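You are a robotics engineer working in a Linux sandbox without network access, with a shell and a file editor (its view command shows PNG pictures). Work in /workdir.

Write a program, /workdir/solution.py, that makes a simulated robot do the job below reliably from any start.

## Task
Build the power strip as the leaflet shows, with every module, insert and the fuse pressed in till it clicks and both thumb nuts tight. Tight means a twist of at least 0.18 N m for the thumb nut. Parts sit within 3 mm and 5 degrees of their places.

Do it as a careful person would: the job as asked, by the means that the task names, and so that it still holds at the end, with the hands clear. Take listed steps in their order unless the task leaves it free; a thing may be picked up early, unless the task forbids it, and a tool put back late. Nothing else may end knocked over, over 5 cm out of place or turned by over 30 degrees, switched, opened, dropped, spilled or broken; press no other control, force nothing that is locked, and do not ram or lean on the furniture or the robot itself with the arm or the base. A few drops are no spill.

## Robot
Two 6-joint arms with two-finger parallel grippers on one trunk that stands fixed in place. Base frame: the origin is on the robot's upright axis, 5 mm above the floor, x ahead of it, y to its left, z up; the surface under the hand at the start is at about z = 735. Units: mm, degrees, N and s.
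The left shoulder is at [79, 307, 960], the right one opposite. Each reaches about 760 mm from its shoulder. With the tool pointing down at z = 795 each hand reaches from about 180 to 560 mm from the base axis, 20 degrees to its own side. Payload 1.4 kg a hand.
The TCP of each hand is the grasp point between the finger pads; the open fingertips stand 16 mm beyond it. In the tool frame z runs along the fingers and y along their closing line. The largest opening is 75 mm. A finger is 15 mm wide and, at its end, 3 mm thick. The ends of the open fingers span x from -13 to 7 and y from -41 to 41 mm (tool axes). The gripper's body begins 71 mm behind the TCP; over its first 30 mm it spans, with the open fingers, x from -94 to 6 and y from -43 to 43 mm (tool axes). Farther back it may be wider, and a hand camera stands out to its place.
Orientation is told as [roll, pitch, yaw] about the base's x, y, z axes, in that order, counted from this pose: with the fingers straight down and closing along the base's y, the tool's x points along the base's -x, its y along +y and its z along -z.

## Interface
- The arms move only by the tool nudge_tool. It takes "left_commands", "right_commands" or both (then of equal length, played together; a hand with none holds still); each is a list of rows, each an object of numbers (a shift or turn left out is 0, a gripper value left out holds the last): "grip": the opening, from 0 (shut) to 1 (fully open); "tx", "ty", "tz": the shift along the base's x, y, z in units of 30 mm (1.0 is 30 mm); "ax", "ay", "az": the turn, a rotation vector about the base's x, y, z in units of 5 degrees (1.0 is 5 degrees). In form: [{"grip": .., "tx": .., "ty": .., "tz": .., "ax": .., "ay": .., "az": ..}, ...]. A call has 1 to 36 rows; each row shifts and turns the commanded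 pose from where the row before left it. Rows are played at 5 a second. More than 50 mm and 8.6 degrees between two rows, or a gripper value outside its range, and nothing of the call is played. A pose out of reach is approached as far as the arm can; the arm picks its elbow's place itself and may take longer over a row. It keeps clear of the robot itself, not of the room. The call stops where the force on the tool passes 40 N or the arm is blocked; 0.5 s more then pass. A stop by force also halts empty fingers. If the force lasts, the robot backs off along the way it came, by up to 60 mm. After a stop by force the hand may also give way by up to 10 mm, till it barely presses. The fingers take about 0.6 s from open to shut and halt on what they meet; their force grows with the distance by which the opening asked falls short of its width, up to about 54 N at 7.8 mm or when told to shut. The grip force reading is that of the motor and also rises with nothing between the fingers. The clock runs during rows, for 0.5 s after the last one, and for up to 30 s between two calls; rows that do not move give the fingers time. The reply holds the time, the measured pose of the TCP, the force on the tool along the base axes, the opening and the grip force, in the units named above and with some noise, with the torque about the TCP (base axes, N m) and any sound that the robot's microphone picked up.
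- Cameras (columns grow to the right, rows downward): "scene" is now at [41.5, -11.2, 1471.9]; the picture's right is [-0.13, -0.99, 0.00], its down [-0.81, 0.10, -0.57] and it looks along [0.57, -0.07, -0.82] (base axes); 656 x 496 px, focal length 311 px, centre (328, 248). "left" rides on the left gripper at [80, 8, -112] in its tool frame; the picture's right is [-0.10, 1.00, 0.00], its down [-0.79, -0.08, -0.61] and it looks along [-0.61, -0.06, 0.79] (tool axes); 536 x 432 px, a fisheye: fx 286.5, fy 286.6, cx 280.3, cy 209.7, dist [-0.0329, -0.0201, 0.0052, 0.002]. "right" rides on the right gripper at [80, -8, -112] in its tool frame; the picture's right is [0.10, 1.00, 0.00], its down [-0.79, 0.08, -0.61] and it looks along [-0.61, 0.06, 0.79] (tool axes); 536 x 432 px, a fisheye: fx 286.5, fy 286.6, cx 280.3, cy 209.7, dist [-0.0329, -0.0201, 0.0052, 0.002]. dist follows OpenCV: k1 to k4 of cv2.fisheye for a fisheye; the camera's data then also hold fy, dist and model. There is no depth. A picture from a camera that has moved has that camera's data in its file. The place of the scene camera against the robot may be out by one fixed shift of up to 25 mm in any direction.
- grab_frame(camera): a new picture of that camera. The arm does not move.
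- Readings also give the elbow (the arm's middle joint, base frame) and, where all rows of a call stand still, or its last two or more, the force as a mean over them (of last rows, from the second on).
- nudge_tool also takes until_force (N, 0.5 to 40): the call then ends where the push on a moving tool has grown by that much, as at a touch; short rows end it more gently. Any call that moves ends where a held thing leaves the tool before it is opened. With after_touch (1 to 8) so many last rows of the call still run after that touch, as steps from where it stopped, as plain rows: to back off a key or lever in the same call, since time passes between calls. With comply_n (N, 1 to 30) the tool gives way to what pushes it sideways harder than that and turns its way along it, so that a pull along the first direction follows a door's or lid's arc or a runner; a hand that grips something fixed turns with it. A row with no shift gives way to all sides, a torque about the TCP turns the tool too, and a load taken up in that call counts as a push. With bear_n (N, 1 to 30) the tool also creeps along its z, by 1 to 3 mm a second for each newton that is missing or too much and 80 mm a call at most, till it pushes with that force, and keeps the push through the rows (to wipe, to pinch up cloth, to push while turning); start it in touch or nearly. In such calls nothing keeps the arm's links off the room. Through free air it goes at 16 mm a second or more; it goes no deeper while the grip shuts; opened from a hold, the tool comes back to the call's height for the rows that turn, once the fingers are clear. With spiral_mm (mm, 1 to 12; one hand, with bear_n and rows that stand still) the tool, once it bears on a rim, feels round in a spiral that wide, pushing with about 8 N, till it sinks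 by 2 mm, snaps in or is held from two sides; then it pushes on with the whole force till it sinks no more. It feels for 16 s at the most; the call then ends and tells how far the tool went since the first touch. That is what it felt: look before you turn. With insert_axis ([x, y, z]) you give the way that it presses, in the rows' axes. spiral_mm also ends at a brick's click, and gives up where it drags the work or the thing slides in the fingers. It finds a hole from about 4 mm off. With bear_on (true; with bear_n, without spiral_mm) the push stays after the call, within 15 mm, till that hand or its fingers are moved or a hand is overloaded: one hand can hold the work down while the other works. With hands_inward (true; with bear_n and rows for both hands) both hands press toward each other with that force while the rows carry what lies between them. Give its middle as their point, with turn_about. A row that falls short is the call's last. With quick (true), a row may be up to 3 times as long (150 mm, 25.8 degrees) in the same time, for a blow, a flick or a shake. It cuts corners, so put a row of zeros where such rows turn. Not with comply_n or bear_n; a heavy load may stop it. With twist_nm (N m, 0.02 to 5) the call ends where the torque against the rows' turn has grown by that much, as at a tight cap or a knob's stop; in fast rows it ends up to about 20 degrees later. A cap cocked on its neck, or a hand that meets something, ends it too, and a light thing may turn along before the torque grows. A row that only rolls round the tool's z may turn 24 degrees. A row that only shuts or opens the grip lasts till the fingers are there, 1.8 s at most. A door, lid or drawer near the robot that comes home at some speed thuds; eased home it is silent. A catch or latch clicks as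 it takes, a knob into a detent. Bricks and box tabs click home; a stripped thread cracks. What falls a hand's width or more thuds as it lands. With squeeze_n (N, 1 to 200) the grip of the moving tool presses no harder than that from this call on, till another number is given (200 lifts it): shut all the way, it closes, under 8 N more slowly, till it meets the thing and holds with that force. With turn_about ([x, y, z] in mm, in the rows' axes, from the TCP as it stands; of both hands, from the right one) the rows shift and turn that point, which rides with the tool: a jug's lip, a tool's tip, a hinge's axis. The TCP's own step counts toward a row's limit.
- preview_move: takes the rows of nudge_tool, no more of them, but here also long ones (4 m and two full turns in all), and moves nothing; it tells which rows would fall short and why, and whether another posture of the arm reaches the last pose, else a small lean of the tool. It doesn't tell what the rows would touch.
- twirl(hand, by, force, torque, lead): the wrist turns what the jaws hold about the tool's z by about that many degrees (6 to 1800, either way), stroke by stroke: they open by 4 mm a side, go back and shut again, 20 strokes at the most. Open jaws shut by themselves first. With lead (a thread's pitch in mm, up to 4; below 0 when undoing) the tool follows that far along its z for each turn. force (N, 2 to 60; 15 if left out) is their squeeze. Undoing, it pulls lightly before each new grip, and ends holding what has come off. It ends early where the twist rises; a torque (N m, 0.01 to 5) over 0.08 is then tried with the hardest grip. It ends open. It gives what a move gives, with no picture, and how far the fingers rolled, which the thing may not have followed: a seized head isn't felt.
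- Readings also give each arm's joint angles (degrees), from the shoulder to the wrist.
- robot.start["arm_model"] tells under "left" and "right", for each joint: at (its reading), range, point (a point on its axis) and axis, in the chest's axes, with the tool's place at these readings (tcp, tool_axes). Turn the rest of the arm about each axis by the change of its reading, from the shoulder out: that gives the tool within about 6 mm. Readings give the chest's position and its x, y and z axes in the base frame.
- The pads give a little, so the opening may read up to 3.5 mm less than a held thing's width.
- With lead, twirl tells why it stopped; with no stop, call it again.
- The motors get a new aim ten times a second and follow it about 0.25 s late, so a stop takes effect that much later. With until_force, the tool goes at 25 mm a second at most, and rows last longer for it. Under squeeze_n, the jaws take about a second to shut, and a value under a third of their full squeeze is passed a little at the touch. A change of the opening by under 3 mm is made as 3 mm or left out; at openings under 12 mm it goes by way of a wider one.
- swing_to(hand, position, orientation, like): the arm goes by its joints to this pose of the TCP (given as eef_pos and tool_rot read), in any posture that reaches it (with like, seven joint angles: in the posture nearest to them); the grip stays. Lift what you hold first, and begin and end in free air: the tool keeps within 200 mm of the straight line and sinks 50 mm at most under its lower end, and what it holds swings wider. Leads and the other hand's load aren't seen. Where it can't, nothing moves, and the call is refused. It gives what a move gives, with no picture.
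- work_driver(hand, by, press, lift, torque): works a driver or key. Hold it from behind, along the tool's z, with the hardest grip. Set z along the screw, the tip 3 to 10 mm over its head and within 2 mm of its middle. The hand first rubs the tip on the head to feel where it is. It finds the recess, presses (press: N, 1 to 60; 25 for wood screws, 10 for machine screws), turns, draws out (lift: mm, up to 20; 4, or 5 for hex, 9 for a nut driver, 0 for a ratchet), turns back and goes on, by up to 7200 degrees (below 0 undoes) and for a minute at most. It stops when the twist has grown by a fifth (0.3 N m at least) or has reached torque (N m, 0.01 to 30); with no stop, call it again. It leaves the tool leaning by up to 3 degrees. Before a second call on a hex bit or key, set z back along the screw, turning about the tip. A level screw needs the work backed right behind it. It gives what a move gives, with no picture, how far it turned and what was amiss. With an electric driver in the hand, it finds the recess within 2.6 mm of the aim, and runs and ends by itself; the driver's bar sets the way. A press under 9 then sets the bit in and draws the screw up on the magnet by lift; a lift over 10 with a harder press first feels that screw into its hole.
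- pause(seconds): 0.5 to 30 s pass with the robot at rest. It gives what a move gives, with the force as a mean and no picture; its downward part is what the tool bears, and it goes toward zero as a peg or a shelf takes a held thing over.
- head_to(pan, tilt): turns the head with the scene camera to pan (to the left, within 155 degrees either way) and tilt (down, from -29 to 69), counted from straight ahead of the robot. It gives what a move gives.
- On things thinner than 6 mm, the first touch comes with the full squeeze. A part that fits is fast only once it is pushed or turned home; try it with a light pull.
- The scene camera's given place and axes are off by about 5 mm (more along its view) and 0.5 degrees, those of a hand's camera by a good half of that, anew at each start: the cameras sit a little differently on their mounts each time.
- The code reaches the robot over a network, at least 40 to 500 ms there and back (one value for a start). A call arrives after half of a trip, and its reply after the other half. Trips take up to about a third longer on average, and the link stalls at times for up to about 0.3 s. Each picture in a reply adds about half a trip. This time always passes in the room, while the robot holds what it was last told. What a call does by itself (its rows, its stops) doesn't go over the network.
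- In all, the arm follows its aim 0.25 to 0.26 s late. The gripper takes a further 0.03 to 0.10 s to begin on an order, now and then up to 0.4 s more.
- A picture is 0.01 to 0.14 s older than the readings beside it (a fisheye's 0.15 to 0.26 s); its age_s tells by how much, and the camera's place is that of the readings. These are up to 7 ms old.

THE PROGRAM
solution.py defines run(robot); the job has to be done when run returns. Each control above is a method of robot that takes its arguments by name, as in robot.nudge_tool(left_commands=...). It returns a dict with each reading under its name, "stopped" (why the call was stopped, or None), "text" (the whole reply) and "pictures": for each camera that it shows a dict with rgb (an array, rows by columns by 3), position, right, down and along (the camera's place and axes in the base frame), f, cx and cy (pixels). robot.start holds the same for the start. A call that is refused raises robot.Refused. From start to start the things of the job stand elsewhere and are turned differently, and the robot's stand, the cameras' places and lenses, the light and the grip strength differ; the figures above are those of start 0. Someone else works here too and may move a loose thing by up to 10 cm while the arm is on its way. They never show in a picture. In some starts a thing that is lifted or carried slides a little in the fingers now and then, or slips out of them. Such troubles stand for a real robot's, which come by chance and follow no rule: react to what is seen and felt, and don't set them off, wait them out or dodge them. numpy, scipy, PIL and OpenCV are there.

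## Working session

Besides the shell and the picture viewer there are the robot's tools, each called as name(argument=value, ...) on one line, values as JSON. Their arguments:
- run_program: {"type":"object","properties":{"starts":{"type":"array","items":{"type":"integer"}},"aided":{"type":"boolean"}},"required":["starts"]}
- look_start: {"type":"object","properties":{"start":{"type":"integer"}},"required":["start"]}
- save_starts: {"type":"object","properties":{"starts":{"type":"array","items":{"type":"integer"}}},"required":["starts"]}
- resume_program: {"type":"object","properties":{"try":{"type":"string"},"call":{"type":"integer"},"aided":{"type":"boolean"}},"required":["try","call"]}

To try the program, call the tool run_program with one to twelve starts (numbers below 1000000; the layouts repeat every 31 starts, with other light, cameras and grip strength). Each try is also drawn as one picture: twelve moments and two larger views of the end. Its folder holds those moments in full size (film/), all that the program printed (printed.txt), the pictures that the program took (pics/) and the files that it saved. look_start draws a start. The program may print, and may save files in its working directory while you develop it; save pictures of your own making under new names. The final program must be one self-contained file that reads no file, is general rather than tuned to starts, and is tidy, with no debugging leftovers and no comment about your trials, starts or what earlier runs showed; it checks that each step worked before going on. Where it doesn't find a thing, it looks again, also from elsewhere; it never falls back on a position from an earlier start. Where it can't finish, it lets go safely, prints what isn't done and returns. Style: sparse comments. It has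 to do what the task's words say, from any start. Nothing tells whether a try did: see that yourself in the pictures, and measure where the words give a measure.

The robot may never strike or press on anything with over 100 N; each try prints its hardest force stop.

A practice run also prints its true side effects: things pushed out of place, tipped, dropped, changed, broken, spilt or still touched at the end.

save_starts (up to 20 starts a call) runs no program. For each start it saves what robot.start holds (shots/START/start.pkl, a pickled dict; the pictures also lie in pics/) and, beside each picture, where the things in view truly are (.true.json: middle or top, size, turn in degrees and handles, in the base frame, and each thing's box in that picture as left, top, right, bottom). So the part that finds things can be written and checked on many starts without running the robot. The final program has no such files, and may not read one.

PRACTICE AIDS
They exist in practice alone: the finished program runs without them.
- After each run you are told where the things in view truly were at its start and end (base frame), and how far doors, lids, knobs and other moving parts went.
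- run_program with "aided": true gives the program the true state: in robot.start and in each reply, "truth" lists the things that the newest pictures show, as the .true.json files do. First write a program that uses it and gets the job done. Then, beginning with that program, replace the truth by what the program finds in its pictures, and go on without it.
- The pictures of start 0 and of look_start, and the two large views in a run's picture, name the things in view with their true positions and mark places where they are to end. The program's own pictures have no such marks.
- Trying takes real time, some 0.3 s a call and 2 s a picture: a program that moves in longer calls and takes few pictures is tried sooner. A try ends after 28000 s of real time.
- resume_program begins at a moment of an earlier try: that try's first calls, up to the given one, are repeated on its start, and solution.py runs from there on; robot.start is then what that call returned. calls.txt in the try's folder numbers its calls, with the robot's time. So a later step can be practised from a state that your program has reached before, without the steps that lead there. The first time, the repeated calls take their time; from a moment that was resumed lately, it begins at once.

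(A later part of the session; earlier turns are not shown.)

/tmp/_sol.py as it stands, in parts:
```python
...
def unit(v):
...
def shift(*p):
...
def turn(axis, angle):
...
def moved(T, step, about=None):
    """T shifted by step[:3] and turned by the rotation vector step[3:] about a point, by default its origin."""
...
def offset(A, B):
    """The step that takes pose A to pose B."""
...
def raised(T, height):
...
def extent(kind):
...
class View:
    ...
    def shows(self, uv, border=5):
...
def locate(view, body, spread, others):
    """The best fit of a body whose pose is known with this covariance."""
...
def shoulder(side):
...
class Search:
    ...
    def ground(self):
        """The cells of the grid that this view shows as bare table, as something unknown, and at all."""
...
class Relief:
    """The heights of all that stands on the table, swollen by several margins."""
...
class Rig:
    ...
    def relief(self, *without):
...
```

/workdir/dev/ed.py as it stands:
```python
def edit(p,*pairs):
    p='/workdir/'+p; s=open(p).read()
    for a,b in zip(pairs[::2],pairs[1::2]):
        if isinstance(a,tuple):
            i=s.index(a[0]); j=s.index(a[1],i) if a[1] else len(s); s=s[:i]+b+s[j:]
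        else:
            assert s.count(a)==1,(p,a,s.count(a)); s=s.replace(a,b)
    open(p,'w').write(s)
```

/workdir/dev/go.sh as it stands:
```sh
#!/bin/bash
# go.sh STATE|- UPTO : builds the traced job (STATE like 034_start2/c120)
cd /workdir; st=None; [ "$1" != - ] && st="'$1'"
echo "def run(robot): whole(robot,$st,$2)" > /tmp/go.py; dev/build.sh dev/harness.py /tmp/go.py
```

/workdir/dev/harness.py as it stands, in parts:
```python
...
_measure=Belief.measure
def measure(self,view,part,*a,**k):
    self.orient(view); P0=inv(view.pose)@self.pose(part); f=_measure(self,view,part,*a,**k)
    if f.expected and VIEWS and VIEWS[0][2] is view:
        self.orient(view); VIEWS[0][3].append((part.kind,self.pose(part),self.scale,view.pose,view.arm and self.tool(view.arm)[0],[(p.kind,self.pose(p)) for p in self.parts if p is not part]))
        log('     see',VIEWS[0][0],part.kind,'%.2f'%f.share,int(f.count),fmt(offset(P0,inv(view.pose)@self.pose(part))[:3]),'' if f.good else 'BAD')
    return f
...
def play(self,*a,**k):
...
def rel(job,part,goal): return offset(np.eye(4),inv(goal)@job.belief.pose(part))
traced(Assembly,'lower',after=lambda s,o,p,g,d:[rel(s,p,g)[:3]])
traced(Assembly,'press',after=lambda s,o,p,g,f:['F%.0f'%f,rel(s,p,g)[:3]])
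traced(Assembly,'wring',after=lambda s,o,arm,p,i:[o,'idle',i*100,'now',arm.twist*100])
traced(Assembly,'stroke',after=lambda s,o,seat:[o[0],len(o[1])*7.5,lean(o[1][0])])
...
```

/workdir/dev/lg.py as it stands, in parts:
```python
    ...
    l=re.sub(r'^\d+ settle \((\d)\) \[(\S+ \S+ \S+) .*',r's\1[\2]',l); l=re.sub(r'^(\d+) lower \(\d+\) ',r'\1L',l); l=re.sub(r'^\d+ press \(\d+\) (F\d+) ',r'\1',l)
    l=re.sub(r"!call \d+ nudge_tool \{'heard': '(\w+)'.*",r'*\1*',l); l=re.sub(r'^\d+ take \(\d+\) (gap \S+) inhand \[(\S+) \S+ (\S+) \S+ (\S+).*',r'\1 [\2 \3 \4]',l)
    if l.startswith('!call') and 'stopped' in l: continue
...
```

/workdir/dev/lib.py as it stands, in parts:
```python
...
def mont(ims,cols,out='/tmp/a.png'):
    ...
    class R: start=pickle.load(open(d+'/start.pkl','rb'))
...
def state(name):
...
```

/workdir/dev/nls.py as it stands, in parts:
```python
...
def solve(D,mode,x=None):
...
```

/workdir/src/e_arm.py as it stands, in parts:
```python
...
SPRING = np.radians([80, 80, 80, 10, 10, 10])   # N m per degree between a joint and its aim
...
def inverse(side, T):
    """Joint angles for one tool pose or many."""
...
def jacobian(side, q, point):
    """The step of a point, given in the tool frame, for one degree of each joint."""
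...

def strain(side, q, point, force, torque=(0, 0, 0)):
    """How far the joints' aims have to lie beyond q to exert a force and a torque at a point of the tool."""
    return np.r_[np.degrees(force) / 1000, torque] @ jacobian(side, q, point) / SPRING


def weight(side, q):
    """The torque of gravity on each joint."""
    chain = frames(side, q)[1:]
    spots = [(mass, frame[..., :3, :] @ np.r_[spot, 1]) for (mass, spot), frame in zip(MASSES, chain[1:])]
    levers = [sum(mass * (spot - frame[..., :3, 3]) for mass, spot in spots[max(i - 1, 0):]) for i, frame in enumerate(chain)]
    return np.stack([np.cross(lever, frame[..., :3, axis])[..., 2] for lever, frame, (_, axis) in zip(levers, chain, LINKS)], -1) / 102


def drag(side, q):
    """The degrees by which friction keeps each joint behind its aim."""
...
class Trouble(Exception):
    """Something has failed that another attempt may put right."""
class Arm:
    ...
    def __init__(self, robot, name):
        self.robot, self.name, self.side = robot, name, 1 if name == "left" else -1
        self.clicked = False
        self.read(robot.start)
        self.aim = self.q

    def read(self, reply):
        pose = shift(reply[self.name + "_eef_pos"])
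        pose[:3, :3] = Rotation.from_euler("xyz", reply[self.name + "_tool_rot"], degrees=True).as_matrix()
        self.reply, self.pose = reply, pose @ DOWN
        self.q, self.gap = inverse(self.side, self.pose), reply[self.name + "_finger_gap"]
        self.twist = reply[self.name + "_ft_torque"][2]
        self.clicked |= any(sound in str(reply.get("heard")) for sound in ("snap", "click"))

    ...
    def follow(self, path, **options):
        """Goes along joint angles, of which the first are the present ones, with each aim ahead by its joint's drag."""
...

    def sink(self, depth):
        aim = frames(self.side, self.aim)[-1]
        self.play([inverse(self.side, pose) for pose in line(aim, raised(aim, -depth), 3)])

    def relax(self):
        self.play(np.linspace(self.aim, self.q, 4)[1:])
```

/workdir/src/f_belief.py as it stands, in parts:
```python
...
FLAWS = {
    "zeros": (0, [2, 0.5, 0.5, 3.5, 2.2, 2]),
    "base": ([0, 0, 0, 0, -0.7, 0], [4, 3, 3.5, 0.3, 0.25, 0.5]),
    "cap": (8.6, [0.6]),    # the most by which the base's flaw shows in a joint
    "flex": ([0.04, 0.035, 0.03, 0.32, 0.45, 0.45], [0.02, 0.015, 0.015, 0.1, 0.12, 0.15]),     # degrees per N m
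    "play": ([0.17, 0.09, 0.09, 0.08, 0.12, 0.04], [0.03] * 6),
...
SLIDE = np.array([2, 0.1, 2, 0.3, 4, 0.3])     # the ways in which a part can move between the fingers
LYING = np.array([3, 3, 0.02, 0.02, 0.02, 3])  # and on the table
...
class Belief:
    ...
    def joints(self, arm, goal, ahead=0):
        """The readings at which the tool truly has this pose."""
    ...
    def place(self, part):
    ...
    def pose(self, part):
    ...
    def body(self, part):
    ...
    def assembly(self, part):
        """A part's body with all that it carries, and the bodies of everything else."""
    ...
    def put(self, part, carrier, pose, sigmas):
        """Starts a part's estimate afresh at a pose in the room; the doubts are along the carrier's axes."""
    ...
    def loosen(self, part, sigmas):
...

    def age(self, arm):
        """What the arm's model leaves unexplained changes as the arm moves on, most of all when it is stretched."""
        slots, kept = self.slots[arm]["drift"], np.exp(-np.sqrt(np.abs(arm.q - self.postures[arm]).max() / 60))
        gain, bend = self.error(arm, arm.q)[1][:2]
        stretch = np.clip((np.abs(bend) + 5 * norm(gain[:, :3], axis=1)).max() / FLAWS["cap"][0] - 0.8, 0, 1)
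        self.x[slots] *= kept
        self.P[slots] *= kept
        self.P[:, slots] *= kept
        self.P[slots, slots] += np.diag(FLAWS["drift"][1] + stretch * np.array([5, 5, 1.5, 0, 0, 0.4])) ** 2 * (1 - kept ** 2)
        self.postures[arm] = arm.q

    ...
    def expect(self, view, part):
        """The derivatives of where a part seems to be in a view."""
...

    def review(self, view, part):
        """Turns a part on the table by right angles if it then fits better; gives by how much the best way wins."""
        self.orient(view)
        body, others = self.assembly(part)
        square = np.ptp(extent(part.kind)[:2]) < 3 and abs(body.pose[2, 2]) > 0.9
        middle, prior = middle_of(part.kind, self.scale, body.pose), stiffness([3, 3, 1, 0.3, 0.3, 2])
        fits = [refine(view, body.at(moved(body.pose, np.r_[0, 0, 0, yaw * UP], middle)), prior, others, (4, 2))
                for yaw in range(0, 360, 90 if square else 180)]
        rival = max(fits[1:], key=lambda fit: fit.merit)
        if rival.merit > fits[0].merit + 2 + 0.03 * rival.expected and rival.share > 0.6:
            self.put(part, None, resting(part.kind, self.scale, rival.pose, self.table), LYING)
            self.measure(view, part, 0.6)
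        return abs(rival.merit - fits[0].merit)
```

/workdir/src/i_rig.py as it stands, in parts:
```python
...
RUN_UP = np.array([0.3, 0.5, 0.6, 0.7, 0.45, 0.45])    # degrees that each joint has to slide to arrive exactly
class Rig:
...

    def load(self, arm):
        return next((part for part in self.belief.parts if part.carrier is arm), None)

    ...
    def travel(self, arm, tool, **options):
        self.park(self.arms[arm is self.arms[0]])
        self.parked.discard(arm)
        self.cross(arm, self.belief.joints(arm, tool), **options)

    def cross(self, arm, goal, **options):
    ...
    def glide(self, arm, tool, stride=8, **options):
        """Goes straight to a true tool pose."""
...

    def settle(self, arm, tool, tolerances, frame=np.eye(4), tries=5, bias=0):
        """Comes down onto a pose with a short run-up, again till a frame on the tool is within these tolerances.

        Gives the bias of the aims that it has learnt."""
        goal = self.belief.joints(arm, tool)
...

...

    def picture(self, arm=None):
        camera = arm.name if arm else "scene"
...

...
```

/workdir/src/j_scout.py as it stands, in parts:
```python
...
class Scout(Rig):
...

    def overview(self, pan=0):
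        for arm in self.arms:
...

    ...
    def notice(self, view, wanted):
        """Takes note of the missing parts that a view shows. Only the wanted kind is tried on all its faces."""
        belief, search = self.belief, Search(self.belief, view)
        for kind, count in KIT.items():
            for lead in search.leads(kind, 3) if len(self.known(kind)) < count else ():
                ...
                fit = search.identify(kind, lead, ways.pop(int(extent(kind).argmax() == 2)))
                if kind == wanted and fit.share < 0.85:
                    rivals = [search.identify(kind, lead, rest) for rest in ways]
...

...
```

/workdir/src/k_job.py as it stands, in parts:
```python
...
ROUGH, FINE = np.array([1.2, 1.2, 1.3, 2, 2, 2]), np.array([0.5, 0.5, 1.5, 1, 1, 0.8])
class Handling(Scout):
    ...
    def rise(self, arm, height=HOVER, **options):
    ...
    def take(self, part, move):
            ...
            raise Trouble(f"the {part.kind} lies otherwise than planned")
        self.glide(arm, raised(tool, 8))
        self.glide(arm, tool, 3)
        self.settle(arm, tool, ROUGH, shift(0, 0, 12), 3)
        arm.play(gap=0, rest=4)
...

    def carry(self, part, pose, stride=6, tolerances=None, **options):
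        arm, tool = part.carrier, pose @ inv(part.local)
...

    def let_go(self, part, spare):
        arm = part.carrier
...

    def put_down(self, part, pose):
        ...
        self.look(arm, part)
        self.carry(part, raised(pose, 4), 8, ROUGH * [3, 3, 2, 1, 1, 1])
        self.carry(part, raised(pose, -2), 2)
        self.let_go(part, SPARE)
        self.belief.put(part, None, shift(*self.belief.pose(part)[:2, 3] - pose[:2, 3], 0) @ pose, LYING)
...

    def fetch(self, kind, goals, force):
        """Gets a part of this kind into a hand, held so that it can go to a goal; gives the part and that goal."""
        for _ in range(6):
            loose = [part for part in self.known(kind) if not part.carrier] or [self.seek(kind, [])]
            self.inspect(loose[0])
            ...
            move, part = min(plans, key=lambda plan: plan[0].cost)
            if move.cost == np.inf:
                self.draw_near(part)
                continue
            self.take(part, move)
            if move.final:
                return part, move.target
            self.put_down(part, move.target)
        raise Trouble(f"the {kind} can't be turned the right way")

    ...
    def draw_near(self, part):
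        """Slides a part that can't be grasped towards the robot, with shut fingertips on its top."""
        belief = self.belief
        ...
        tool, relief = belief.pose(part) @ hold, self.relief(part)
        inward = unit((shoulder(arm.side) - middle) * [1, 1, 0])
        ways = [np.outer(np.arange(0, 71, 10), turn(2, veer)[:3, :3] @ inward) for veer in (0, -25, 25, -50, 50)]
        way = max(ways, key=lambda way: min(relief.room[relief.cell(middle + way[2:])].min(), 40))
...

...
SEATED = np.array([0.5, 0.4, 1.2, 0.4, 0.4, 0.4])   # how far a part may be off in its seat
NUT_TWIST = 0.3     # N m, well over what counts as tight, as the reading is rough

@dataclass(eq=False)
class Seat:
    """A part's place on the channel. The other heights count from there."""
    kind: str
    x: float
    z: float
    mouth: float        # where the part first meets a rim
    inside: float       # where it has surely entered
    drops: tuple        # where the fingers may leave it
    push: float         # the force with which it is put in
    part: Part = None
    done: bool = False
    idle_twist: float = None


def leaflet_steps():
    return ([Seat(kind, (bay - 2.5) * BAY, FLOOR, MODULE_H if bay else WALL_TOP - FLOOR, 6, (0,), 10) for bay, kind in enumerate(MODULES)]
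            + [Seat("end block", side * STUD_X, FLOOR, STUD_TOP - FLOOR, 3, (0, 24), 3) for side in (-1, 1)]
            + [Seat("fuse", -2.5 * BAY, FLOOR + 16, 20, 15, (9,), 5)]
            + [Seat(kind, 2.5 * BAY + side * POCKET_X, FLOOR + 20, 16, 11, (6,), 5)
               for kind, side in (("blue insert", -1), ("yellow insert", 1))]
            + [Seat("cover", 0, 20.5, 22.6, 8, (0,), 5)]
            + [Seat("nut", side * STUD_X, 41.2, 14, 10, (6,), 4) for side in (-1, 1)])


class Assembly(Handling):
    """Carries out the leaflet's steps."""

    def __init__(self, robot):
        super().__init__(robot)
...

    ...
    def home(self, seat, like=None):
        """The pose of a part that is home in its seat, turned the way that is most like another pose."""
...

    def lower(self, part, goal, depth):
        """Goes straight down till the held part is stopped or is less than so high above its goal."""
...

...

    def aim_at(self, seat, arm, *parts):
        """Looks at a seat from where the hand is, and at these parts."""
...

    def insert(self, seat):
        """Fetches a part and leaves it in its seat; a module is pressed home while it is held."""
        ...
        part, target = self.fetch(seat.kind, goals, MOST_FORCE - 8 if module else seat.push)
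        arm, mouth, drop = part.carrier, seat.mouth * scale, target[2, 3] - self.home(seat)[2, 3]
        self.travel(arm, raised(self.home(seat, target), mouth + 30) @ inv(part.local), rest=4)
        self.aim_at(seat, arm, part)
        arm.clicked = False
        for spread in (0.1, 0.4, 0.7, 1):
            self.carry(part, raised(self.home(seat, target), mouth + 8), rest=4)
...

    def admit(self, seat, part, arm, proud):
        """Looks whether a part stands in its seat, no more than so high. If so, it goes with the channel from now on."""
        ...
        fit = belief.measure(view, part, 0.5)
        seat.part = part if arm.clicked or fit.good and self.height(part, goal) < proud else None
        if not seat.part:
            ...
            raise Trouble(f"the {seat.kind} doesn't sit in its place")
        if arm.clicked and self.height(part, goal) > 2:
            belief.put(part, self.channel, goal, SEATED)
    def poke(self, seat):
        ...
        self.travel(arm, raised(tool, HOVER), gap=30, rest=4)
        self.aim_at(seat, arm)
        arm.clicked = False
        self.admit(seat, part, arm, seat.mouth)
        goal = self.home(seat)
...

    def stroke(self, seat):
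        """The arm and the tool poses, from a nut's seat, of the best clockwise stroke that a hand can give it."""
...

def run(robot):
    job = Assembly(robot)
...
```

```bash
cd /workdir && python3 - <<'E'
import sys; sys.path.insert(0,'dev')
from ed import edit
edit('src/e_arm.py',("    def sink(","    def relax("),"",
"""        self.clicked = False
        self.read(robot.start)""","""        self.clicked, self.bias = False, 0
        self.read(robot.start)""",
"""        self.twist = reply[self.name + "_ft_torque"][2]""","""        self.force, self.twist = norm(reply[self.name + "_force"]), reply[self.name + "_ft_torque"][2]""")
edit('src/i_rig.py',("    def settle(","    def picture("),'''    def run_up(self, arm, tools):
        """Aims that lead along true tool poses, after three that set all the joints sliding, which makes them exact."""
        path = np.array([self.belief.joints(arm, tool) for tool in tools]) + arm.bias
        run, lag = np.copysign([RUN_UP, drag(arm.side, path[0])], path[-1] - path[0])
        return np.r_[path[0] + [-run - lag, -run - lag, lag - run], path + lag]

    def settle(self, arm, tool, tolerances, frame, tries):
        """Comes down onto a pose, again and with better aim till a frame on the tool is within these tolerances."""
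        for _ in range(tries):
            if (np.abs(offset(self.tool(arm) @ frame, tool @ frame)) < tolerances).all():
                break
            arm.play(self.run_up(arm, [raised(tool, height) for height in range(16, -1, -4)]))
            miss = self.belief.joints(arm, tool) - self.belief.joints(arm, self.tool(arm))
            arm.bias = arm.bias + miss * (0.35 if np.any(arm.bias) else 0.7)

    def bear(self, arm, tool, point, force):
        """Holds a true tool pose while it pushes at a point of the tool."""
        ahead = strain(arm.side, inverse(arm.side, tool), point, force)
        ahead += np.clip(3 * ahead, *np.outer([-1, 1], drag(arm.side, arm.q)))
        aim = self.belief.joints(arm, tool, ahead) + ahead
        arm.play(np.linspace(arm.aim, aim, 3 + int(np.abs(aim - arm.aim)[:3].max() / 1.5))[1:])

''',
"""        self.parked.discard(arm)
""","""        self.parked.discard(arm)
        arm.bias = 0
""",
"""    def load(self, arm):""","""    def clicked(self):
        return any(arm.clicked for arm in self.arms)

    def load(self, arm):""")
edit('src/e_arm.py',("def strain(","def weight("),'''def strain(side, q, point, force):
    """How far the joints' aims have to lie beyond q to exert a force at a point of the tool."""
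    return np.degrees(force) / 1000 @ jacobian(side, q, point)[..., :3, :] / SPRING


''')
edit('src/f_belief.py',("    def measure(","    def review("),'''    def measure(self, view, part, least, doubts=()):
        """Fits a part where it is expected and, if this share of its edges is there, learns from the fit.

        Unless it fits well, the doubts are added, and stay if they make it fit clearly better."""
        H, (body, others), best = self.expect(view, part), self.assembly(part), None
        for factor, handicap in ((0, 0), (1, 0.05), (4, 0.08)):
            P = self.P.copy()
            for slots, sigmas in doubts:
                P[slots, slots] += np.diag(sigmas) ** 2 * factor ** 2
            S = H @ P @ H.T + np.diag([0.05] * 3 + [0.02] * 3) ** 2
            fit = locate(view, body, S, others)
            step = offset(body.pose, fit.pose)
            score = fit.share - handicap - (step @ np.linalg.solve(S, step) > 40)
            if not best or score > best[0]:
                best = score, fit, P, S, step
            if score > least + 0.1 or not doubts or fit.expected < (150 if part.kind == "channel" else 15):
                break
        score, fit, P, S, step = best
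        fit.good = score >= least
        if fit.good:
            link = P @ H.T
            self.x += link @ np.linalg.solve(S, step)
            P -= link @ np.linalg.solve(np.eye(6) + fit.info @ S, fit.info) @ link.T
            self.P = (P + P.T) / 2
            for each in self.parts:
                each.local, self.x[each.slots] = moved(each.local, self.x[each.slots]), 0
        return fit

    def anchor(self, view, channel, least=0.66):
        """Learns from the channel, even if it has been shoved or the arm is far off. Each part on it blurs the fit."""
        doubts = [(self.slots[view.arm][name], factor * np.array(FLAWS[name][1]))
                  for name, factor in (("zeros", 0.05), ("base", 0.12), ("drift", 4))]
        least -= 0.01 * sum(part.carrier is channel for part in self.parts)
        return self.measure(view, channel, least, [*doubts, (channel.slots, [2, 2, 0, 0, 0, 0.7])])

    def verify(self, view, part):
        """Learns from a part, even if it has slid a little."""
        lying = [(part.slots, LYING * (part.carrier is None)), (self.slots[view.arm]["drift"], [0.7, 0.7, 1.5, 0, 0, 0])]
        return self.measure(view, part, 0.62, [(part.slots, SLIDE)] if part.carrier is view.arm else lying)

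''')
edit('src/k_job.py',
"""        self.glide(arm, raised(tool, 8))
        self.glide(arm, tool, 3)
""","""        self.glide(arm, raised(tool, 20))
""",
("    def carry(","    def let_go("),'''    def carry(self, part, pose, tolerances):
        arm, tool = part.carrier, pose @ inv(part.local)
        self.glide(arm, raised(tool, 20))
        self.settle(arm, tool, tolerances, part.local, 2)

''',
"""        self.carry(part, raised(pose, 4), 8, ROUGH * [3, 3, 2, 1, 1, 1])
        self.carry(part, raised(pose, -2), 2)
""","""        self.carry(part, raised(pose, 5), ROUGH * [3, 3, 2, 1, 1, 1])
        self.glide(arm, raised(pose, -2) @ inv(part.local), 2)
""",
("@dataclass(eq=False)\nclass Seat","class Assembly"),'''@dataclass(eq=False)
class Seat:
    """A part's place on the channel. The other heights count from there."""
    kind: str
    x: float
    z: float
    rim: float          # where the part first meets a rim
    inside: float       # where it has surely entered
    drops: tuple        # where the fingers may leave it
    push: float         # the force with which it is put in
    slant: float = 0.0  # it comes in at this slant along the channel, to keep off its neighbour
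    part: Part = None
    done: bool = False
    twists: tuple = ()  # what the twist read while a nut ran freely
    turns: float = 0.0
    snug: bool = False


def leaflet_steps():
    return ([Seat(kind, (bay - 2.5) * BAY, FLOOR, WALL_TOP - FLOOR, 6, (0,), 10, 0.2 * (bay > 0)) for bay, kind in enumerate(MODULES)]
            + [Seat("end block", side * STUD_X, FLOOR, STUD_TOP - FLOOR, 3, (0, 24), 3) for side in (-1, 1)]
            + [Seat("fuse", -2.5 * BAY, FLOOR + 16, 20, 15, (9,), 5)]
            + [Seat(kind, 2.5 * BAY + side * POCKET_X, FLOOR + 20, 16, 11, (6,), 5)
               for kind, side in (("blue insert", -1), ("yellow insert", 1))]
            + [Seat("cover", 0, 20.5, 22.6, 8, (0,), 5)]
            + [Seat("nut", side * STUD_X, 41.2, 14, 10, (6,), 4) for side in (-1, 1)])


''',
("    def lower(","    def aim_at("),'''    def over(self, seat, goal, height):
        """The pose of a part that is so high on its way in."""
        return shift(self.belief.pose(self.channel)[:3, 0] * seat.slant * (height - 8)) @ raised(goal, height)

    def lower(self, seat, part, goal, depth):
        """Goes down, from the rim on in short steps, till the held part is stopped or is less than so high."""
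        heights = np.arange(seat.rim * self.belief.scale + 17, depth - 11, -4)
        aims = self.run_up(part.carrier, [self.over(seat, goal, height) @ inv(part.local) for height in heights])
        for leg, height in zip(np.split(aims, range(10, len(aims), 2)), heights[6::2]):
            part.carrier.play(leg)
            if not depth < self.height(part, goal) < height + 4:
                break

    def press(self, part, goal, force):
        tool = raised(goal, self.height(part, goal)) @ inv(part.local)
        self.bear(part.carrier, tool, part.local[:3, 3], -force * UP)

    def press_home(self, part, goal, first):
        """Presses harder and harder till there is a click."""
        for force in np.arange(first, MOST_FORCE + 1, 3):
            if self.clicked() or part.carrier.force > MOST_FORCE - 4:
                break
            self.press(part, goal, force)
        part.carrier.relax()

''',
("        arm, mouth, drop = part.carrier","    def admit("),'''        arm, rim, drop = part.carrier, seat.rim * scale, target[2, 3] - self.home(seat)[2, 3]
        self.travel(arm, self.over(seat, self.home(seat, target), rim + 50) @ inv(part.local), rest=4)
        self.aim_at(seat, arm, part)
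        for each in self.arms:
            each.clicked = False
        for spread in (0.6, -1.2, 2, -1.6):
            self.carry(part, self.over(seat, self.home(seat, target), rim + 22), FINE)
            self.aim_at(seat, arm, part)
            goal = self.home(seat, target)
            if self.enter(seat, part, goal, max(seat.inside * scale, drop + 3), spread):
                break
        else:
            raise Trouble(f"the {seat.kind} doesn't find its way in")
        for _ in range(2 * module):
            self.press_home(part, goal, 13)
        if self.height(part, goal) > drop + 4:
            self.press(part, goal, 3)
        self.let_go(part, 7)
        self.admit(seat, part, arm, seat.inside if seat.drops[0] else 2.5)

    def enter(self, seat, part, goal, inside, spread):
        """Pecks at spots so widely spread round the goal till the held part sinks to the height that counts as inside."""
        for peck in range(6):
            aside = turn(2, 137.5 * peck)[:3, 0] * spread * np.sqrt(peck / 5)
            self.lower(seat, part, goal @ shift(aside), inside)
            height, before = self.height(part, goal), np.inf
            while inside < height < before - 2.5 and not self.clicked():
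                self.press(part, goal, seat.push * (0.7 + abs(spread) / 2))
                height, before = self.height(part, goal), height
            if height <= inside or self.clicked():
                return True
            part.carrier.relax()
            self.glide(part.carrier, self.over(seat, goal, max(height, seat.rim) + 10) @ inv(part.local))
        return False

''',
"arm.clicked or fit.good","self.clicked() or fit.good",
"if arm.clicked and self.height","if self.clicked() and self.height",
("        self.aim_at(seat, arm)\n        arm.clicked = False\n        self.admit(seat, part, arm, seat.mouth)","    def stroke("),'''        for _ in range(3):
            self.aim_at(seat, arm)
            self.admit(seat, part, arm, seat.rim)
            arm.play(gap=0, rest=2)
            self.lower(seat, tips, self.home(seat), -5)
            self.press_home(tips, self.home(seat), 7)
            self.rise(arm, 15)
            self.rise(arm, HOVER - 15, gap=30)
            if self.clicked():
                break
        self.admit(seat, part, arm, 1.2)

''',
("        arm.clicked = False\n        self.admit(seat, seat.part, arm, seat.mouth - 2)","def run(robot)"),'''        self.admit(seat, seat.part, arm, seat.rim - 2)
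        self.glide(arm, raised(self.home(seat) @ arc[0], 20))
        for count in range(int(12 / turns)):
            tools = self.home(seat) @ arc
            self.settle(arm, tools[0], ROUGH * 1.5, shift(0, 0, 12), 2)
            path = np.array([belief.joints(arm, tool) for tool in tools])
            tight = self.wring(seat, arm, path) if seat.snug or seat.turns > 9 else self.spin(seat, arm, path)
            seat.turns += turns
            arm.relax()
            arm.play(gap=opening, rest=1, squeeze_n=200)
            if tight:
                self.rise(arm)
                return self.admit(seat, seat.part, arm, 3.5)
            arm.follow(path[norm(path - arm.q, axis=1).argmin()::-1], rest=1)
            if count % 3 == 2:
                belief.put(seat.part, self.channel, raised(self.home(seat), max(0, 6 - seat.turns)), SEATED)
                self.aim_at(seat, arm)
        raise Trouble("the nut doesn't get tight")

    def spin(self, seat, arm, path):
        """Gives a nut a whole stroke with a light grip, and notes if it resists or slips. It isn't tight after that."""
        arm.play(gap=0, rest=1, squeeze_n=22)
        seat.snug = bool(seat.twists)
        with contextlib.suppress(Trouble):
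            arm.follow(path + strain(arm.side, path, 12 * UP, -3 * UP) * (seat.turns < 1.2))
            seat.snug = len(seat.twists) > 2 and arm.twist > np.median(seat.twists) + 0.1
            seat.twists += (arm.twist,) * (len(seat.twists) < 7)
        return False

    def wring(self, seat, arm, path):
        """Turns a nut on in small steps with a hard grip; gives whether it has got tight."""
        arm.play(gap=0, rest=3)
        twists, lead = [np.median(seat.twists or 0.08)], drag(arm.side, path[0]) * np.sign(path[1] - path[0])
        for aim in np.linspace(path[:-1], path[1:], 3, axis=1)[:, 1:].reshape(-1, 6):
            arm.play([aim + lead], rest=1)
            twists.append(arm.twist)
            seat.snug = np.mean(twists[-2:]) > twists[0] + NUT_TWIST
            if seat.snug:
                break
        return seat.snug


''')
edit('dev/harness.py',"after=lambda s,o,p,g,d:[rel(s,p,g)[:3]]","after=lambda s,o,seat,p,g,d:[rel(s,p,s.home(seat,g))[:3]]",
"after=lambda s,o,arm,p,i:[o,'idle',i*100,'now',arm.twist*100])","after=lambda s,o,seat,arm,p:[o,'idle',np.median(seat.twists)*100,'now',arm.twist*100,'turns',seat.turns])\ntraced(Assembly,'spin',after=lambda s,o,seat,arm,p:[round(arm.twist*100)])")
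edit('dev/lg.py',"    l=re.sub(r\"!call","    l=re.sub(r'^\\d+ spin \\(\\d+\\) ','t',l); l=re.sub(r'^s0\\[.*','',l)\n    l=re.sub(r\"!call")
E
grep -n "insist\|mouth\|loosen\|\.carry(" src/*.py dev/harness.py; cat src/g_find.py
```

```text
src/f_belief.py:145:        self.loosen(part, sigmas)
src/f_belief.py:150:    def loosen(self, part, sigmas):
src/k_job.py:55:        self.carry(part, raised(pose, 5), ROUGH * [3, 3, 2, 1, 1, 1])
src/k_job.py:254:            self.carry(part, self.over(seat, self.home(seat, target), rim + 22), FINE)
# ---------------------------------------------------------------- finding things

# Ranges of hue, saturation and brightness, with the table as white of brightness 1.
ANY_HUE = (-999, 999)
DARK, PALE = (ANY_HUE, (-1, 0.4), (-1, 0.56)), (ANY_HUE, (-1, 0.2), (0.55, 9))
LOOKS = {
    "channel": DARK, "fuse module": DARK, "nut": DARK, "charger": (ANY_HUE, (-1, 0.3), (0.36, 0.76)),
    "white module": PALE, "cover": PALE, "red module": ((-35, 20), (0.45, 2), (0.25, 9)),
    "data module": ((10, 75), (0.12, 0.55), (0.5, 9)), "end block": ((85, 180), (0.22, 2), (0.15, 9)),
    "blue insert": ((190, 250), (0.38, 2), (0.3, 9)), "yellow insert": ((30, 70), (0.55, 2), (0.45, 9)),
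    "fuse": ((0, 40), (0.5, 2), (0.5, 9)),
}
CELL = 2.5
GRID = np.stack(np.meshgrid(np.arange(120, 900, CELL), np.arange(-750, 750, CELL), 0, indexing="ij"), -1)[:, :, 0]


def blur(image, sigma):
    return cv2.GaussianBlur(np.asarray(image, np.float32), (0, 0), sigma)


def opened(mask, width):
    """The part of a mask on the grid that is at least so wide."""
    disc = cv2.getStructuringElement(cv2.MORPH_ELLIPSE, (int(width / CELL) | 1,) * 2)
    return cv2.morphologyEx(mask.astype(np.uint8), cv2.MORPH_OPEN, disc) > 0


class Search:
    """Looks in one view for things that are not yet known."""

    def __init__(self, belief, view):
        self.belief, self.view = belief, view
        belief.orient(view)
        self.pixels = np.stack(np.meshgrid(*(np.arange(n) for n in view.rgb.shape[1::-1])), -1)
        spots, grey = view.on_plane(self.pixels, belief.table), view.tones[..., 0]
        usable = view.shows(self.pixels, 2) & ~self.covered(view.screens, 9)
        near = usable & (norm(spots[..., :2] - [430, 0], axis=-1) < (700 if view.arm else 260))
        near = near if near.any() else usable.copy()
        near &= grey > 0.6 * np.percentile(grey[near], 95)
        low, high = np.percentile(grey[near], (40, 75))
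        tint = blur(view.rgb, 0.7) / np.median(view.rgb[near & (grey >= low) & (grey <= high)], axis=0)
        rough = blur(np.hypot(*np.gradient(np.log(grey + 10))), 0.8)
        calm = rough < 1.2 * np.percentile(rough[near], 30) + 0.017
        plain = (usable & calm & (np.ptp(tint, axis=-1) < 0.12) & (np.abs(tint[..., 1] - 0.95) < 0.33))[..., None]
        spread = 30 if view.arm else 12
        tint *= (blur(plain, spread)[..., None] + 0.01) / (blur(tint * plain, spread) + 0.01)
        self.hsv = cv2.cvtColor(tint.astype(np.float32), cv2.COLOR_RGB2HSV)
        self.usable, self.plain = usable, plain[..., 0]

    def covered(self, bodies, swell=3):
        """The pixels that show these bodies."""
        coarse = self.pixels[::2, ::2] + 0.5
        owner = cast(bodies, self.view.eye, self.view.rays(coarse).reshape(-1, 3))[3].reshape(coarse.shape[:2])
        mask = cv2.resize((owner >= 0).astype(np.uint8), self.pixels.shape[1::-1], interpolation=cv2.INTER_NEAREST)
        return cv2.dilate(mask, np.ones((swell, swell), np.uint8)) > 0

    def flat(self, image, height):
        """An image laid onto the grid, so high above the table."""
        uv = self.view.project(GRID + (self.belief.table + height) * UP)
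        return sample(np.asarray(image, np.float32), uv) * self.view.shows(uv, 1)

    def likeness(self, kind):
        """For each pixel, from 0 to 1, how well it suits a kind of part."""
        low, high = np.array(LOOKS[kind], np.float32).T
        hsv = self.hsv.copy()
        hsv[..., 0] = (hsv[..., 0] + 60) % 360 - 60
        return np.clip(np.minimum(hsv - low, high - hsv) / [10, 0.08, 0.06] + 0.5, 0, 1).prod(-1) * (1 - self.plain * (LOOKS[kind] is PALE))

    def leads(self, kind, most=5):
        """Likely places (x, y, yaw, score) for a kind of part, the best first."""
        self.belief.orient(self.view)
        length, width, height = extent(kind) * self.belief.scale
        long = length > 100
        level, free = min(height, width) / 2 - 12 * (kind == "channel"), self.usable & ~self.covered(self.belief.bodies(), 5)
        image, seen, plain = (self.flat(mask * free, level) for mask in (self.likeness(kind), 1, self.plain))
        if long:
            u, v = np.mgrid[-90:91, -90:91] * CELL
            yaws, responses = np.arange(0, 180, 3), []
            for c, s in zip(np.cos(np.radians(yaws)), np.sin(np.radians(yaws))):
                outside = np.maximum(np.abs(c * u + s * v) - length / 2, np.abs(c * v - s * u) - width / 2 - 3)
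                core, ring = (outside < 0) & (outside > -20), (outside > 4) & (outside < 16)
                responses.append(cv2.filter2D(image, -1, core / core.sum() - ring / ring.sum()))
            response, yaw = np.max(responses, 0), yaws[np.argmax(responses, 0)]
        else:
            sigma = 0.5 * (length * width * height) ** (1 / 3) / CELL
            (xx, xy), (_, yy) = (np.gradient(slope) for slope in np.gradient(blur(image, sigma) * -sigma ** 2))
            response, yaw = (xx + yy) / 2 - np.hypot((xx - yy) / 2, xy), 0 * xx
            response *= np.clip(5 * (blur(plain, 22) + 0.02) / (blur(seen, 22) + 0.03) - 0.5, 0, 1)
        response /= 1 + (norm(GRID - [430, 0, 0], axis=-1) / (400 if long else 900)) ** 2
        peaks = (response == ndimage.maximum_filter(response, int(width / CELL) + 4)) & (response > 0.05)
        found = np.c_[GRID[peaks][:, :2], yaw[peaks], response[peaks]]
        return found[np.argsort(-found[:, 3])[:most]]

    def best_fit(self, body, others, poses, span, variants=(np.eye(4),)):
        """Tries a body at all these poses, each slid by up to span; gives the fit that explains most edges."""
        view = self.view
        prior = stiffness([8, 8, 0.5, 0.3, 0.3, 15] if view.arm else [15, 15, 4, 0.2, 0.2, 5])
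        swept = sorted((sweep(view, body.at(pose), span, others) for pose in poses), key=lambda found: -found[1])

        def best(starts, radii):
            fits = [refine(view, body.at(pose), prior, others, radii) for pose in starts]
            return max(fits, key=lambda fit: fit.merit)

        pose = best([pose for pose, _ in swept[:4]], (5, 3, 2)).pose
        middle = shift(apply(pose, np.mean(body.bounds(), axis=0)))
        return best([middle @ variant @ inv(middle) @ pose for variant in variants], (4, 2))

    def identify(self, kind, lead, rest):
        """The best fit of a part that lies near a lead in this way."""
        length, width, _ = extent(kind)
        if length > 100:
            ways, variants = [shift(x, 0, 0) @ turn(2, yaw) for x in (-44, 0, 44) for yaw in (-2, 0, 2)], turn(2, (0, 180))
        elif kind in ROUND and abs(rest[2, 2]) > 0.9:
            ways = variants = [np.eye(4)]
        else:
            ways, variants = turn(2, range(0, 360 if kind in ROUND else 180, 12)), turn(2, range(0, 360, 90))
        poses = shift(*lead[:2], self.belief.table) @ turn(2, lead[2]) @ ways @ rest
        fit = self.best_fit(Body(SHAPES[kind], None, self.belief.scale), self.belief.bodies(), poses, 5 + width / 3, variants)
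        fit.colour = self.colouring(kind, fit.pose) if fit.share > 0.5 else 0
        return fit

    def convinces(self, kind, fit, least):
        """Whether a fit has this share of its edges, the right colour, and no other kind of module fits there better."""
        corners = apply(fit.pose, np.concatenate([solid.corners for solid in SHAPES[kind]]) * self.belief.scale)
        if fit.share < least - 0.12 * (kind == "cover") or fit.colour < (0.15 if kind == "white module" else 0.3):
            return False
        for other in set(MODULES) - {kind} if kind in MODULES else ():
            body = Body(SHAPES[other], None, self.belief.scale)
            rival = self.best_fit(body, self.belief.bodies(), [fit.pose], 1, turn(2, range(0, 360, 90)))
            if rival.share - fit.share > 0.3 * (fit.colour - self.colouring(other, rival.pose) + 1 - rival.count / fit.count):
                return False
        return self.view.shows(self.view.project(corners)).mean() > 0.85

    def colouring(self, kind, pose):
        """How much more a part's colour shows inside its outline than just around it."""
        body = Body(SHAPES[kind][:1 if kind == "fuse" else None], pose, self.belief.scale)
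        free, like = self.usable & ~self.covered(self.belief.bodies()), self.likeness(kind)
        inside = self.covered([body], 1)
        away = ndimage.distance_transform_edt(~inside)
        inner, outer = like[inside & free], like[(away > 2) & (away < 7) & free]
        return inner.sum() / (len(inner) + 1) - outer.sum() / (len(outer) + 1)

    def leaflet(self, channel):
        """The pose of the leaflet, which stands somewhere behind the channel."""
        yaw = wrap(bearing(channel[:3, 0]) + 90, 180) - 90
        poses = [shift(channel[:3, 3]) @ turn(2, yaw) @ shift(x, y, 0) @ turn(2, skew) @ turn(0, LEAFLET_LEAN)
                 for x in (-120, 0, 120) for y in (100, 220) for skew in range(-20, 21, 4)]
        return self.best_fit(Body(SHAPES["leaflet"], None), self.belief.bodies(), poses, 65)

    def ground(self):
        """The cells of the grid that this view shows as bare table, as something unknown, and at all."""
        away = GRID + self.belief.table * UP - self.view.eye
        shown = (self.flat(self.usable, 0) > 0.9) & (norm(away[..., :2], axis=-1) < -1.5 * away[..., 2])
        free = shown & (self.flat(self.covered(self.belief.bodies(), 11), 0) < 0.1)
        bare = opened((self.flat(self.plain, 0) > 0.5) | ~free, 12)
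        return free & bare, free & ~bare, shown
```

```bash
cd /workdir && export OMP_NUM_THREADS=1 && cat > dev/gm.py <<'E'
# gm.py RUN_S/call ... : relief maps
import sys; sys.path.insert(0,'/workdir/dev')
from lib import *
ims=[]
for a in sys.argv[1:]:
    j=state(a); R=j.relief(); h=R.maps[...,0]-j.belief.table
    im=np.zeros(h.shape+(3,),np.uint8); im[h<-50]=(150,150,150); im[(h>-50)&(h<0)]=(30,30,70); im[h>0]=(0,200,0); im[np.abs(h-49)<.01]=(255,0,0)
    ims.append(cv2.resize(im[100:470,80:820][::-1,::-1],None,fx=.7,fy=.7,interpolation=cv2.INTER_AREA))
mont(ims,min(2,len(ims)))
E
python3 dev/gm.py 35_0/413 35_4/64 35_5/123 35_9/113; cp /tmp/a.png /tmp/b.png; ls runs/035_start0/v | sort -n | tail -12 | tr '\n' ' '; python3 dev/sv.py 35_0 453F 462F
```

```text
413.pkl 416.pkl 423.pkl 425.pkl 428.pkl 432.pkl 434.pkl 438.pkl 440.pkl 453.pkl 460.pkl 462.pkl 
```

View /tmp/b.png

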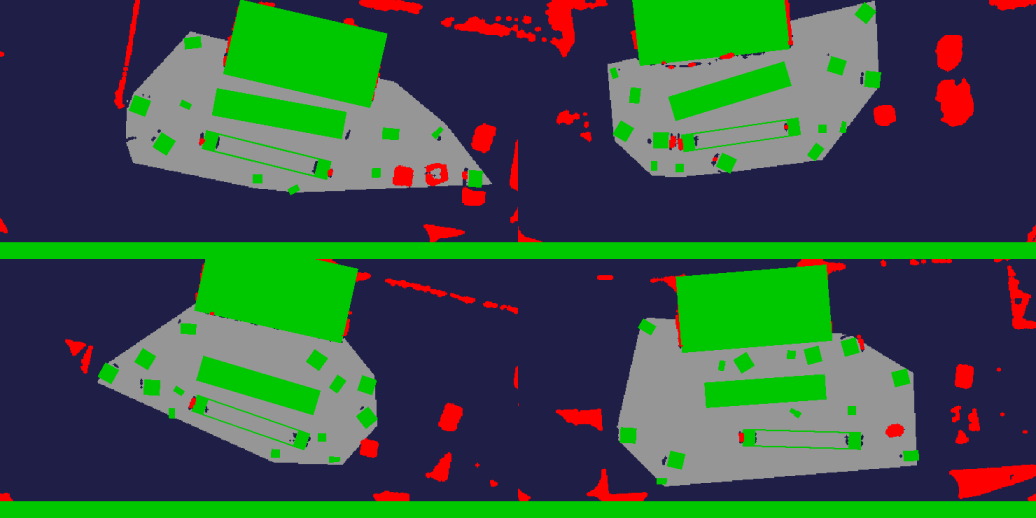

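View /tmp/a.png

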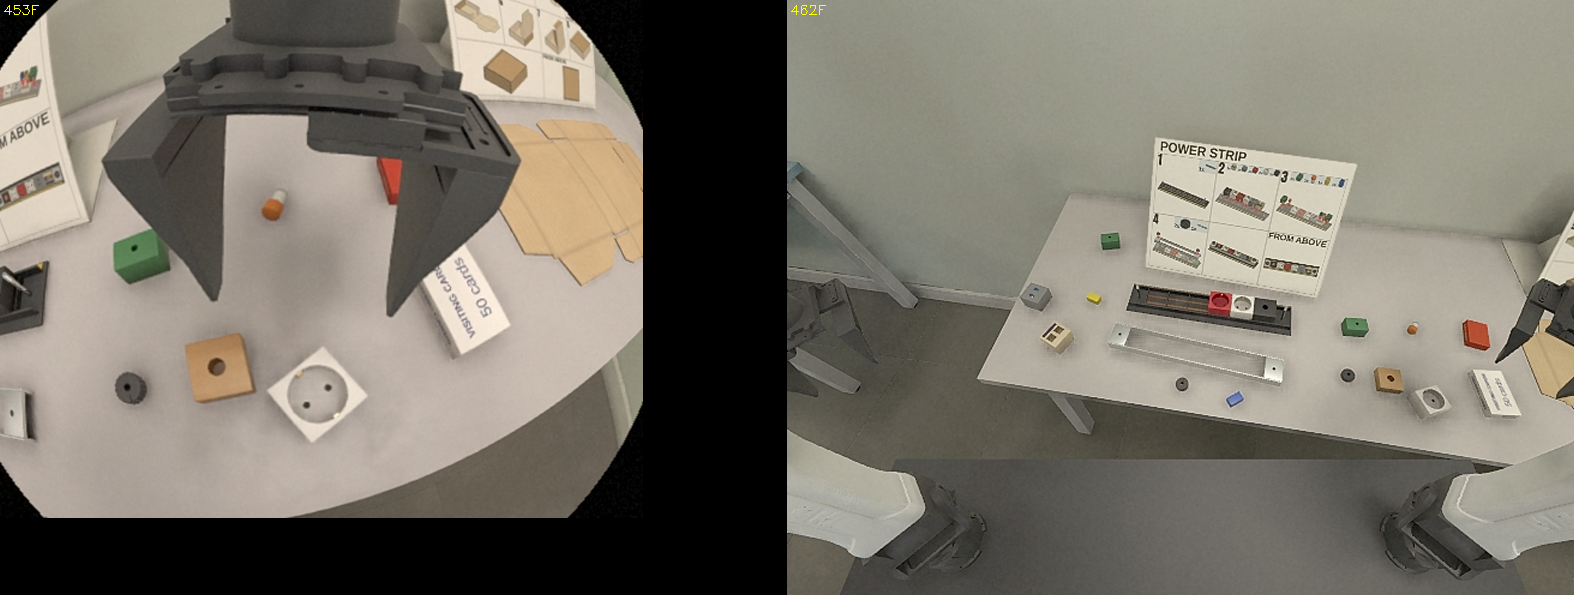

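```bash
cd /workdir && export OMP_NUM_THREADS=1 && grep -h "white" runs/035_start0/ident.txt | awk '$5>0.7' | cut -c1-120; cat dev/idn.py; python3 dev/idn.py 035; grep -h -A3 "^survey" runs/035_*/log.txt | grep -v "see\|take"; for s in 5 9; do grep "seek" runs/035_start$s/log.txt | tr '\n' ' '; echo; done
```

```text
74 white module 0.16 0.96 0.40 n124 rest0 [409.7 355.7 752.1] ('mains module', 1)
78 white module 0.14 0.89 0.29 n33 rest90 [327.7 -620.4 757.8] ('visiting cards', 24)
78 white module 0.14 0.80 0.27 n35 rest90 [326.7 -620.2 756.7] ('visiting cards', 23)
78 white module 0.14 0.87 0.29 n35 rest90 [327.7 -620.4 757.7] ('visiting cards', 24)
425 white module 0.14 0.71 0.21 n29 rest90 [327.5 -623.9 758.9] ('visiting cards', 26)
428 white module 0.12 0.93 0.39 n94 rest0 [340.3 -509.4 753.2] ('mains module', 2)
438 white module 0.14 0.96 0.61 n94 rest0 [340.0 -509.0 753.2] ('mains module', 2)
453 white module 0.18 0.79 0.43 n58 rest90 [284.7 -607.3 758.9] ('mains module', 134)
453 white module 0.18 0.73 0.44 n47 rest90 [284.8 -607.2 758.9] ('mains module', 134)
import sys,re,glob
T={};F={}
for f in [f for a in sys.argv[1:] for f in glob.glob(f'/workdir/runs/{int(a):03d}_*/ident.txt')]:
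    for l in open(f):
        m=re.match(r"(\d+) ([a-z ]+) (\S+) (\S+) (\S+) n(\d+) rest(\d+) \[.*\] \('(.*)', (\d+)",l)
        if not m: continue
        k=m[2]; ok=int(m[9])<14 and ({'white module':'mains','red module':'mains'}.get(k,k.replace('blue','data').replace('yellow','data')) in m[8]) and (k!='fuse' or 'carrier' in m[8]) and (int(m[7])>45)==(k=='fuse' or 'insert' in k)
        (T if ok else F).setdefault(k,[]).append((float(m[4]),float(m[5]),f.split('start')[1].split('/')[0]+'@'+m[1]+('' if ok else ' r'+m[7]+' '+m[8][:9])))
for k in T:
    print(k,'| true worst',sorted(T[k])[:3],'| false best',sorted([x for x in F.get(k,[]) if x[1]>.15 and x[0]>.6])[::-1][:3])
cover | true worst [(0.55, 0.62, '0@49'), (0.61, 0.68, '0@46'), (0.74, 0.45, '0@52')] | false best []
blue insert | true worst [(0.97, 0.87, '4@47'), (1.0, 0.8, '0@46'), (1.0, 0.8, '5@46')] | false best []
yellow insert | true worst [(0.94, 0.76, '9@62'), (0.97, 0.83, '4@47'), (0.99, 0.83, '0@58')] | false best []
nut | true worst [(0.8, 0.68, '0@46'), (0.83, 0.95, '0@49'), (0.92, 0.94, '9@58')] | false best []
fuse module | true worst [(0.5, 0.61, '0@102'), (0.5, 0.79, '0@105'), (0.88, 0.69, '9@50')] | false best [(0.78, 0.82, '0@105 r90 fuse modu'), (0.76, 0.82, '0@105 r90 fuse modu'), (0.73, 0.71, '4@47 r180 charger m')]
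end block | true worst [(0.7, 0.83, '4@45'), (0.85, 0.91, '0@68'), (0.87, 0.87, '4@55')] | false best []
data module | true worst [(0.51, 0.54, '9@64'), (0.87, 0.65, '5@52'), (0.88, 0.56, '9@66')] | false best []
white module | true worst [(0.84, 0.53, '9@325'), (0.85, 0.23, '4@47'), (0.89, 0.32, '5@54')] | false best [(0.89, 0.29, '0@78 r90 visiting '), (0.87, 0.29, '0@78 r90 visiting '), (0.8, 0.27, '0@78 r90 visiting ')]
charger | true worst [(0.35, 0.0, '5@54'), (0.92, 0.49, '4@47'), (0.93, 0.88, '5@114')] | false best [(0.81, 0.83, '9@101 r180 fuse modu'), (0.8, 0.24, '9@101 r90 fuse bloc'), (0.79, 0.81, '9@101 r90 fuse modu')]
fuse | true worst [(0.83, 0.76, '4@45'), (0.84, 0.81, '5@58'), (0.84, 0.88, '0@78')] | false best []
red module | true worst [(0.9, 0.86, '0@49'), (0.95, 0.87, '9@50'), (0.98, 0.84, '9@325')] | false best []
channel | true worst [(0.85, 0.92, '0@6')] | false best [(0.91, 0.72, '5@6 r0 module ch'), (0.79, 0.64, '4@6 r0 module ch')]
survey table 733.7 scale 1021.8 missing []
  ?? white module [326.6 -638.7 757.7] mains module [14.3 111.4 -4.7] 0
== CHECKPOINT 82 survey 194s cpu 49
--
survey table 739.0 scale 938.1 missing []
== CHECKPOINT 64 survey 140s cpu 33
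   64 fingertips (0) right -56.0
--
survey table 744.2 scale 945.0 missing []
  ?? end block [639.2 200.6 744.2] end block [-11.2 4.4 0.7] 0
== CHECKPOINT 123 survey 304s cpu 88
--
survey table 729.0 scale 932.3 missing []
== CHECKPOINT 113 survey 285s cpu 84
43 seek cover 46 seek fuse module 48 seek white module 54 seek white module 58 seek red module 60 seek charger 295 seek white module 
46 seek cover 48 seek fuse module 50 seek white module 58 seek white module 62 seek charger 323 seek red module 
```

```bash
cd /workdir && python3 - <<'E'
import sys; sys.path.insert(0,'dev')
from ed import edit
edit('src/f_belief.py',"        self.loosen(part, sigmas)\n","        self.P[part.slots, part.slots] = np.diag(np.square(sigmas))\n",("    def loosen(","    def age("),"")
edit('src/j_scout.py',
'''"""Takes note of the missing parts that a view shows. Only the wanted kind is tried on all its faces."""''',
'''"""Takes note of the missing parts that a view shows.

        The wanted kind is tried on all its faces, but not amid clutter: any box would pass for a module on its side."""''',
"if kind == wanted and fit.share < 0.85:","if kind == wanted and fit.share < 0.85 and not (kind in MODULES and self.clutter(lead, 12).sum() > 30):",
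"    def overview(",'''    def clutter(self, place, radius):
        """The cells so near a place that are taken to hold something that isn't part of the kit."""
        return (self.ground == Relief.CLUTTER) & (norm(GRID[..., :2] - place[:2], axis=-1) < radius)

    def overview(''')
edit('src/k_job.py',"""            if move.cost == np.inf:
                self.draw_near(part)
                continue
            self.take(part, move)
            if move.final:
                return part, move.target
            self.put_down(part, move.target)
""","""            doubtful = self.clutter(self.belief.pose(part)[:3, 3], extent(kind).max() / 2 + 28)
            if move.cost < np.inf:
                self.take(part, move)
                if move.final:
                    return part, move.target
                self.put_down(part, move.target)
            elif doubtful.any():    # that may well be the part itself or its shadow
                self.ground[doubtful] = Relief.VOID
            else:
                self.draw_near(part)
""",
"""        inward = unit((shoulder(arm.side) - middle) * [1, 1, 0])
""","""        inward = unit(([300, 200 * arm.side, 0] - middle) * [1, 1, 0])
""",
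"towards the robot, with","into easier reach, with",
"for _ in range(6):\n            loose","for _ in range(8):\n            loose")
E
dev/go.sh - 15
```

```text
(no output)
```

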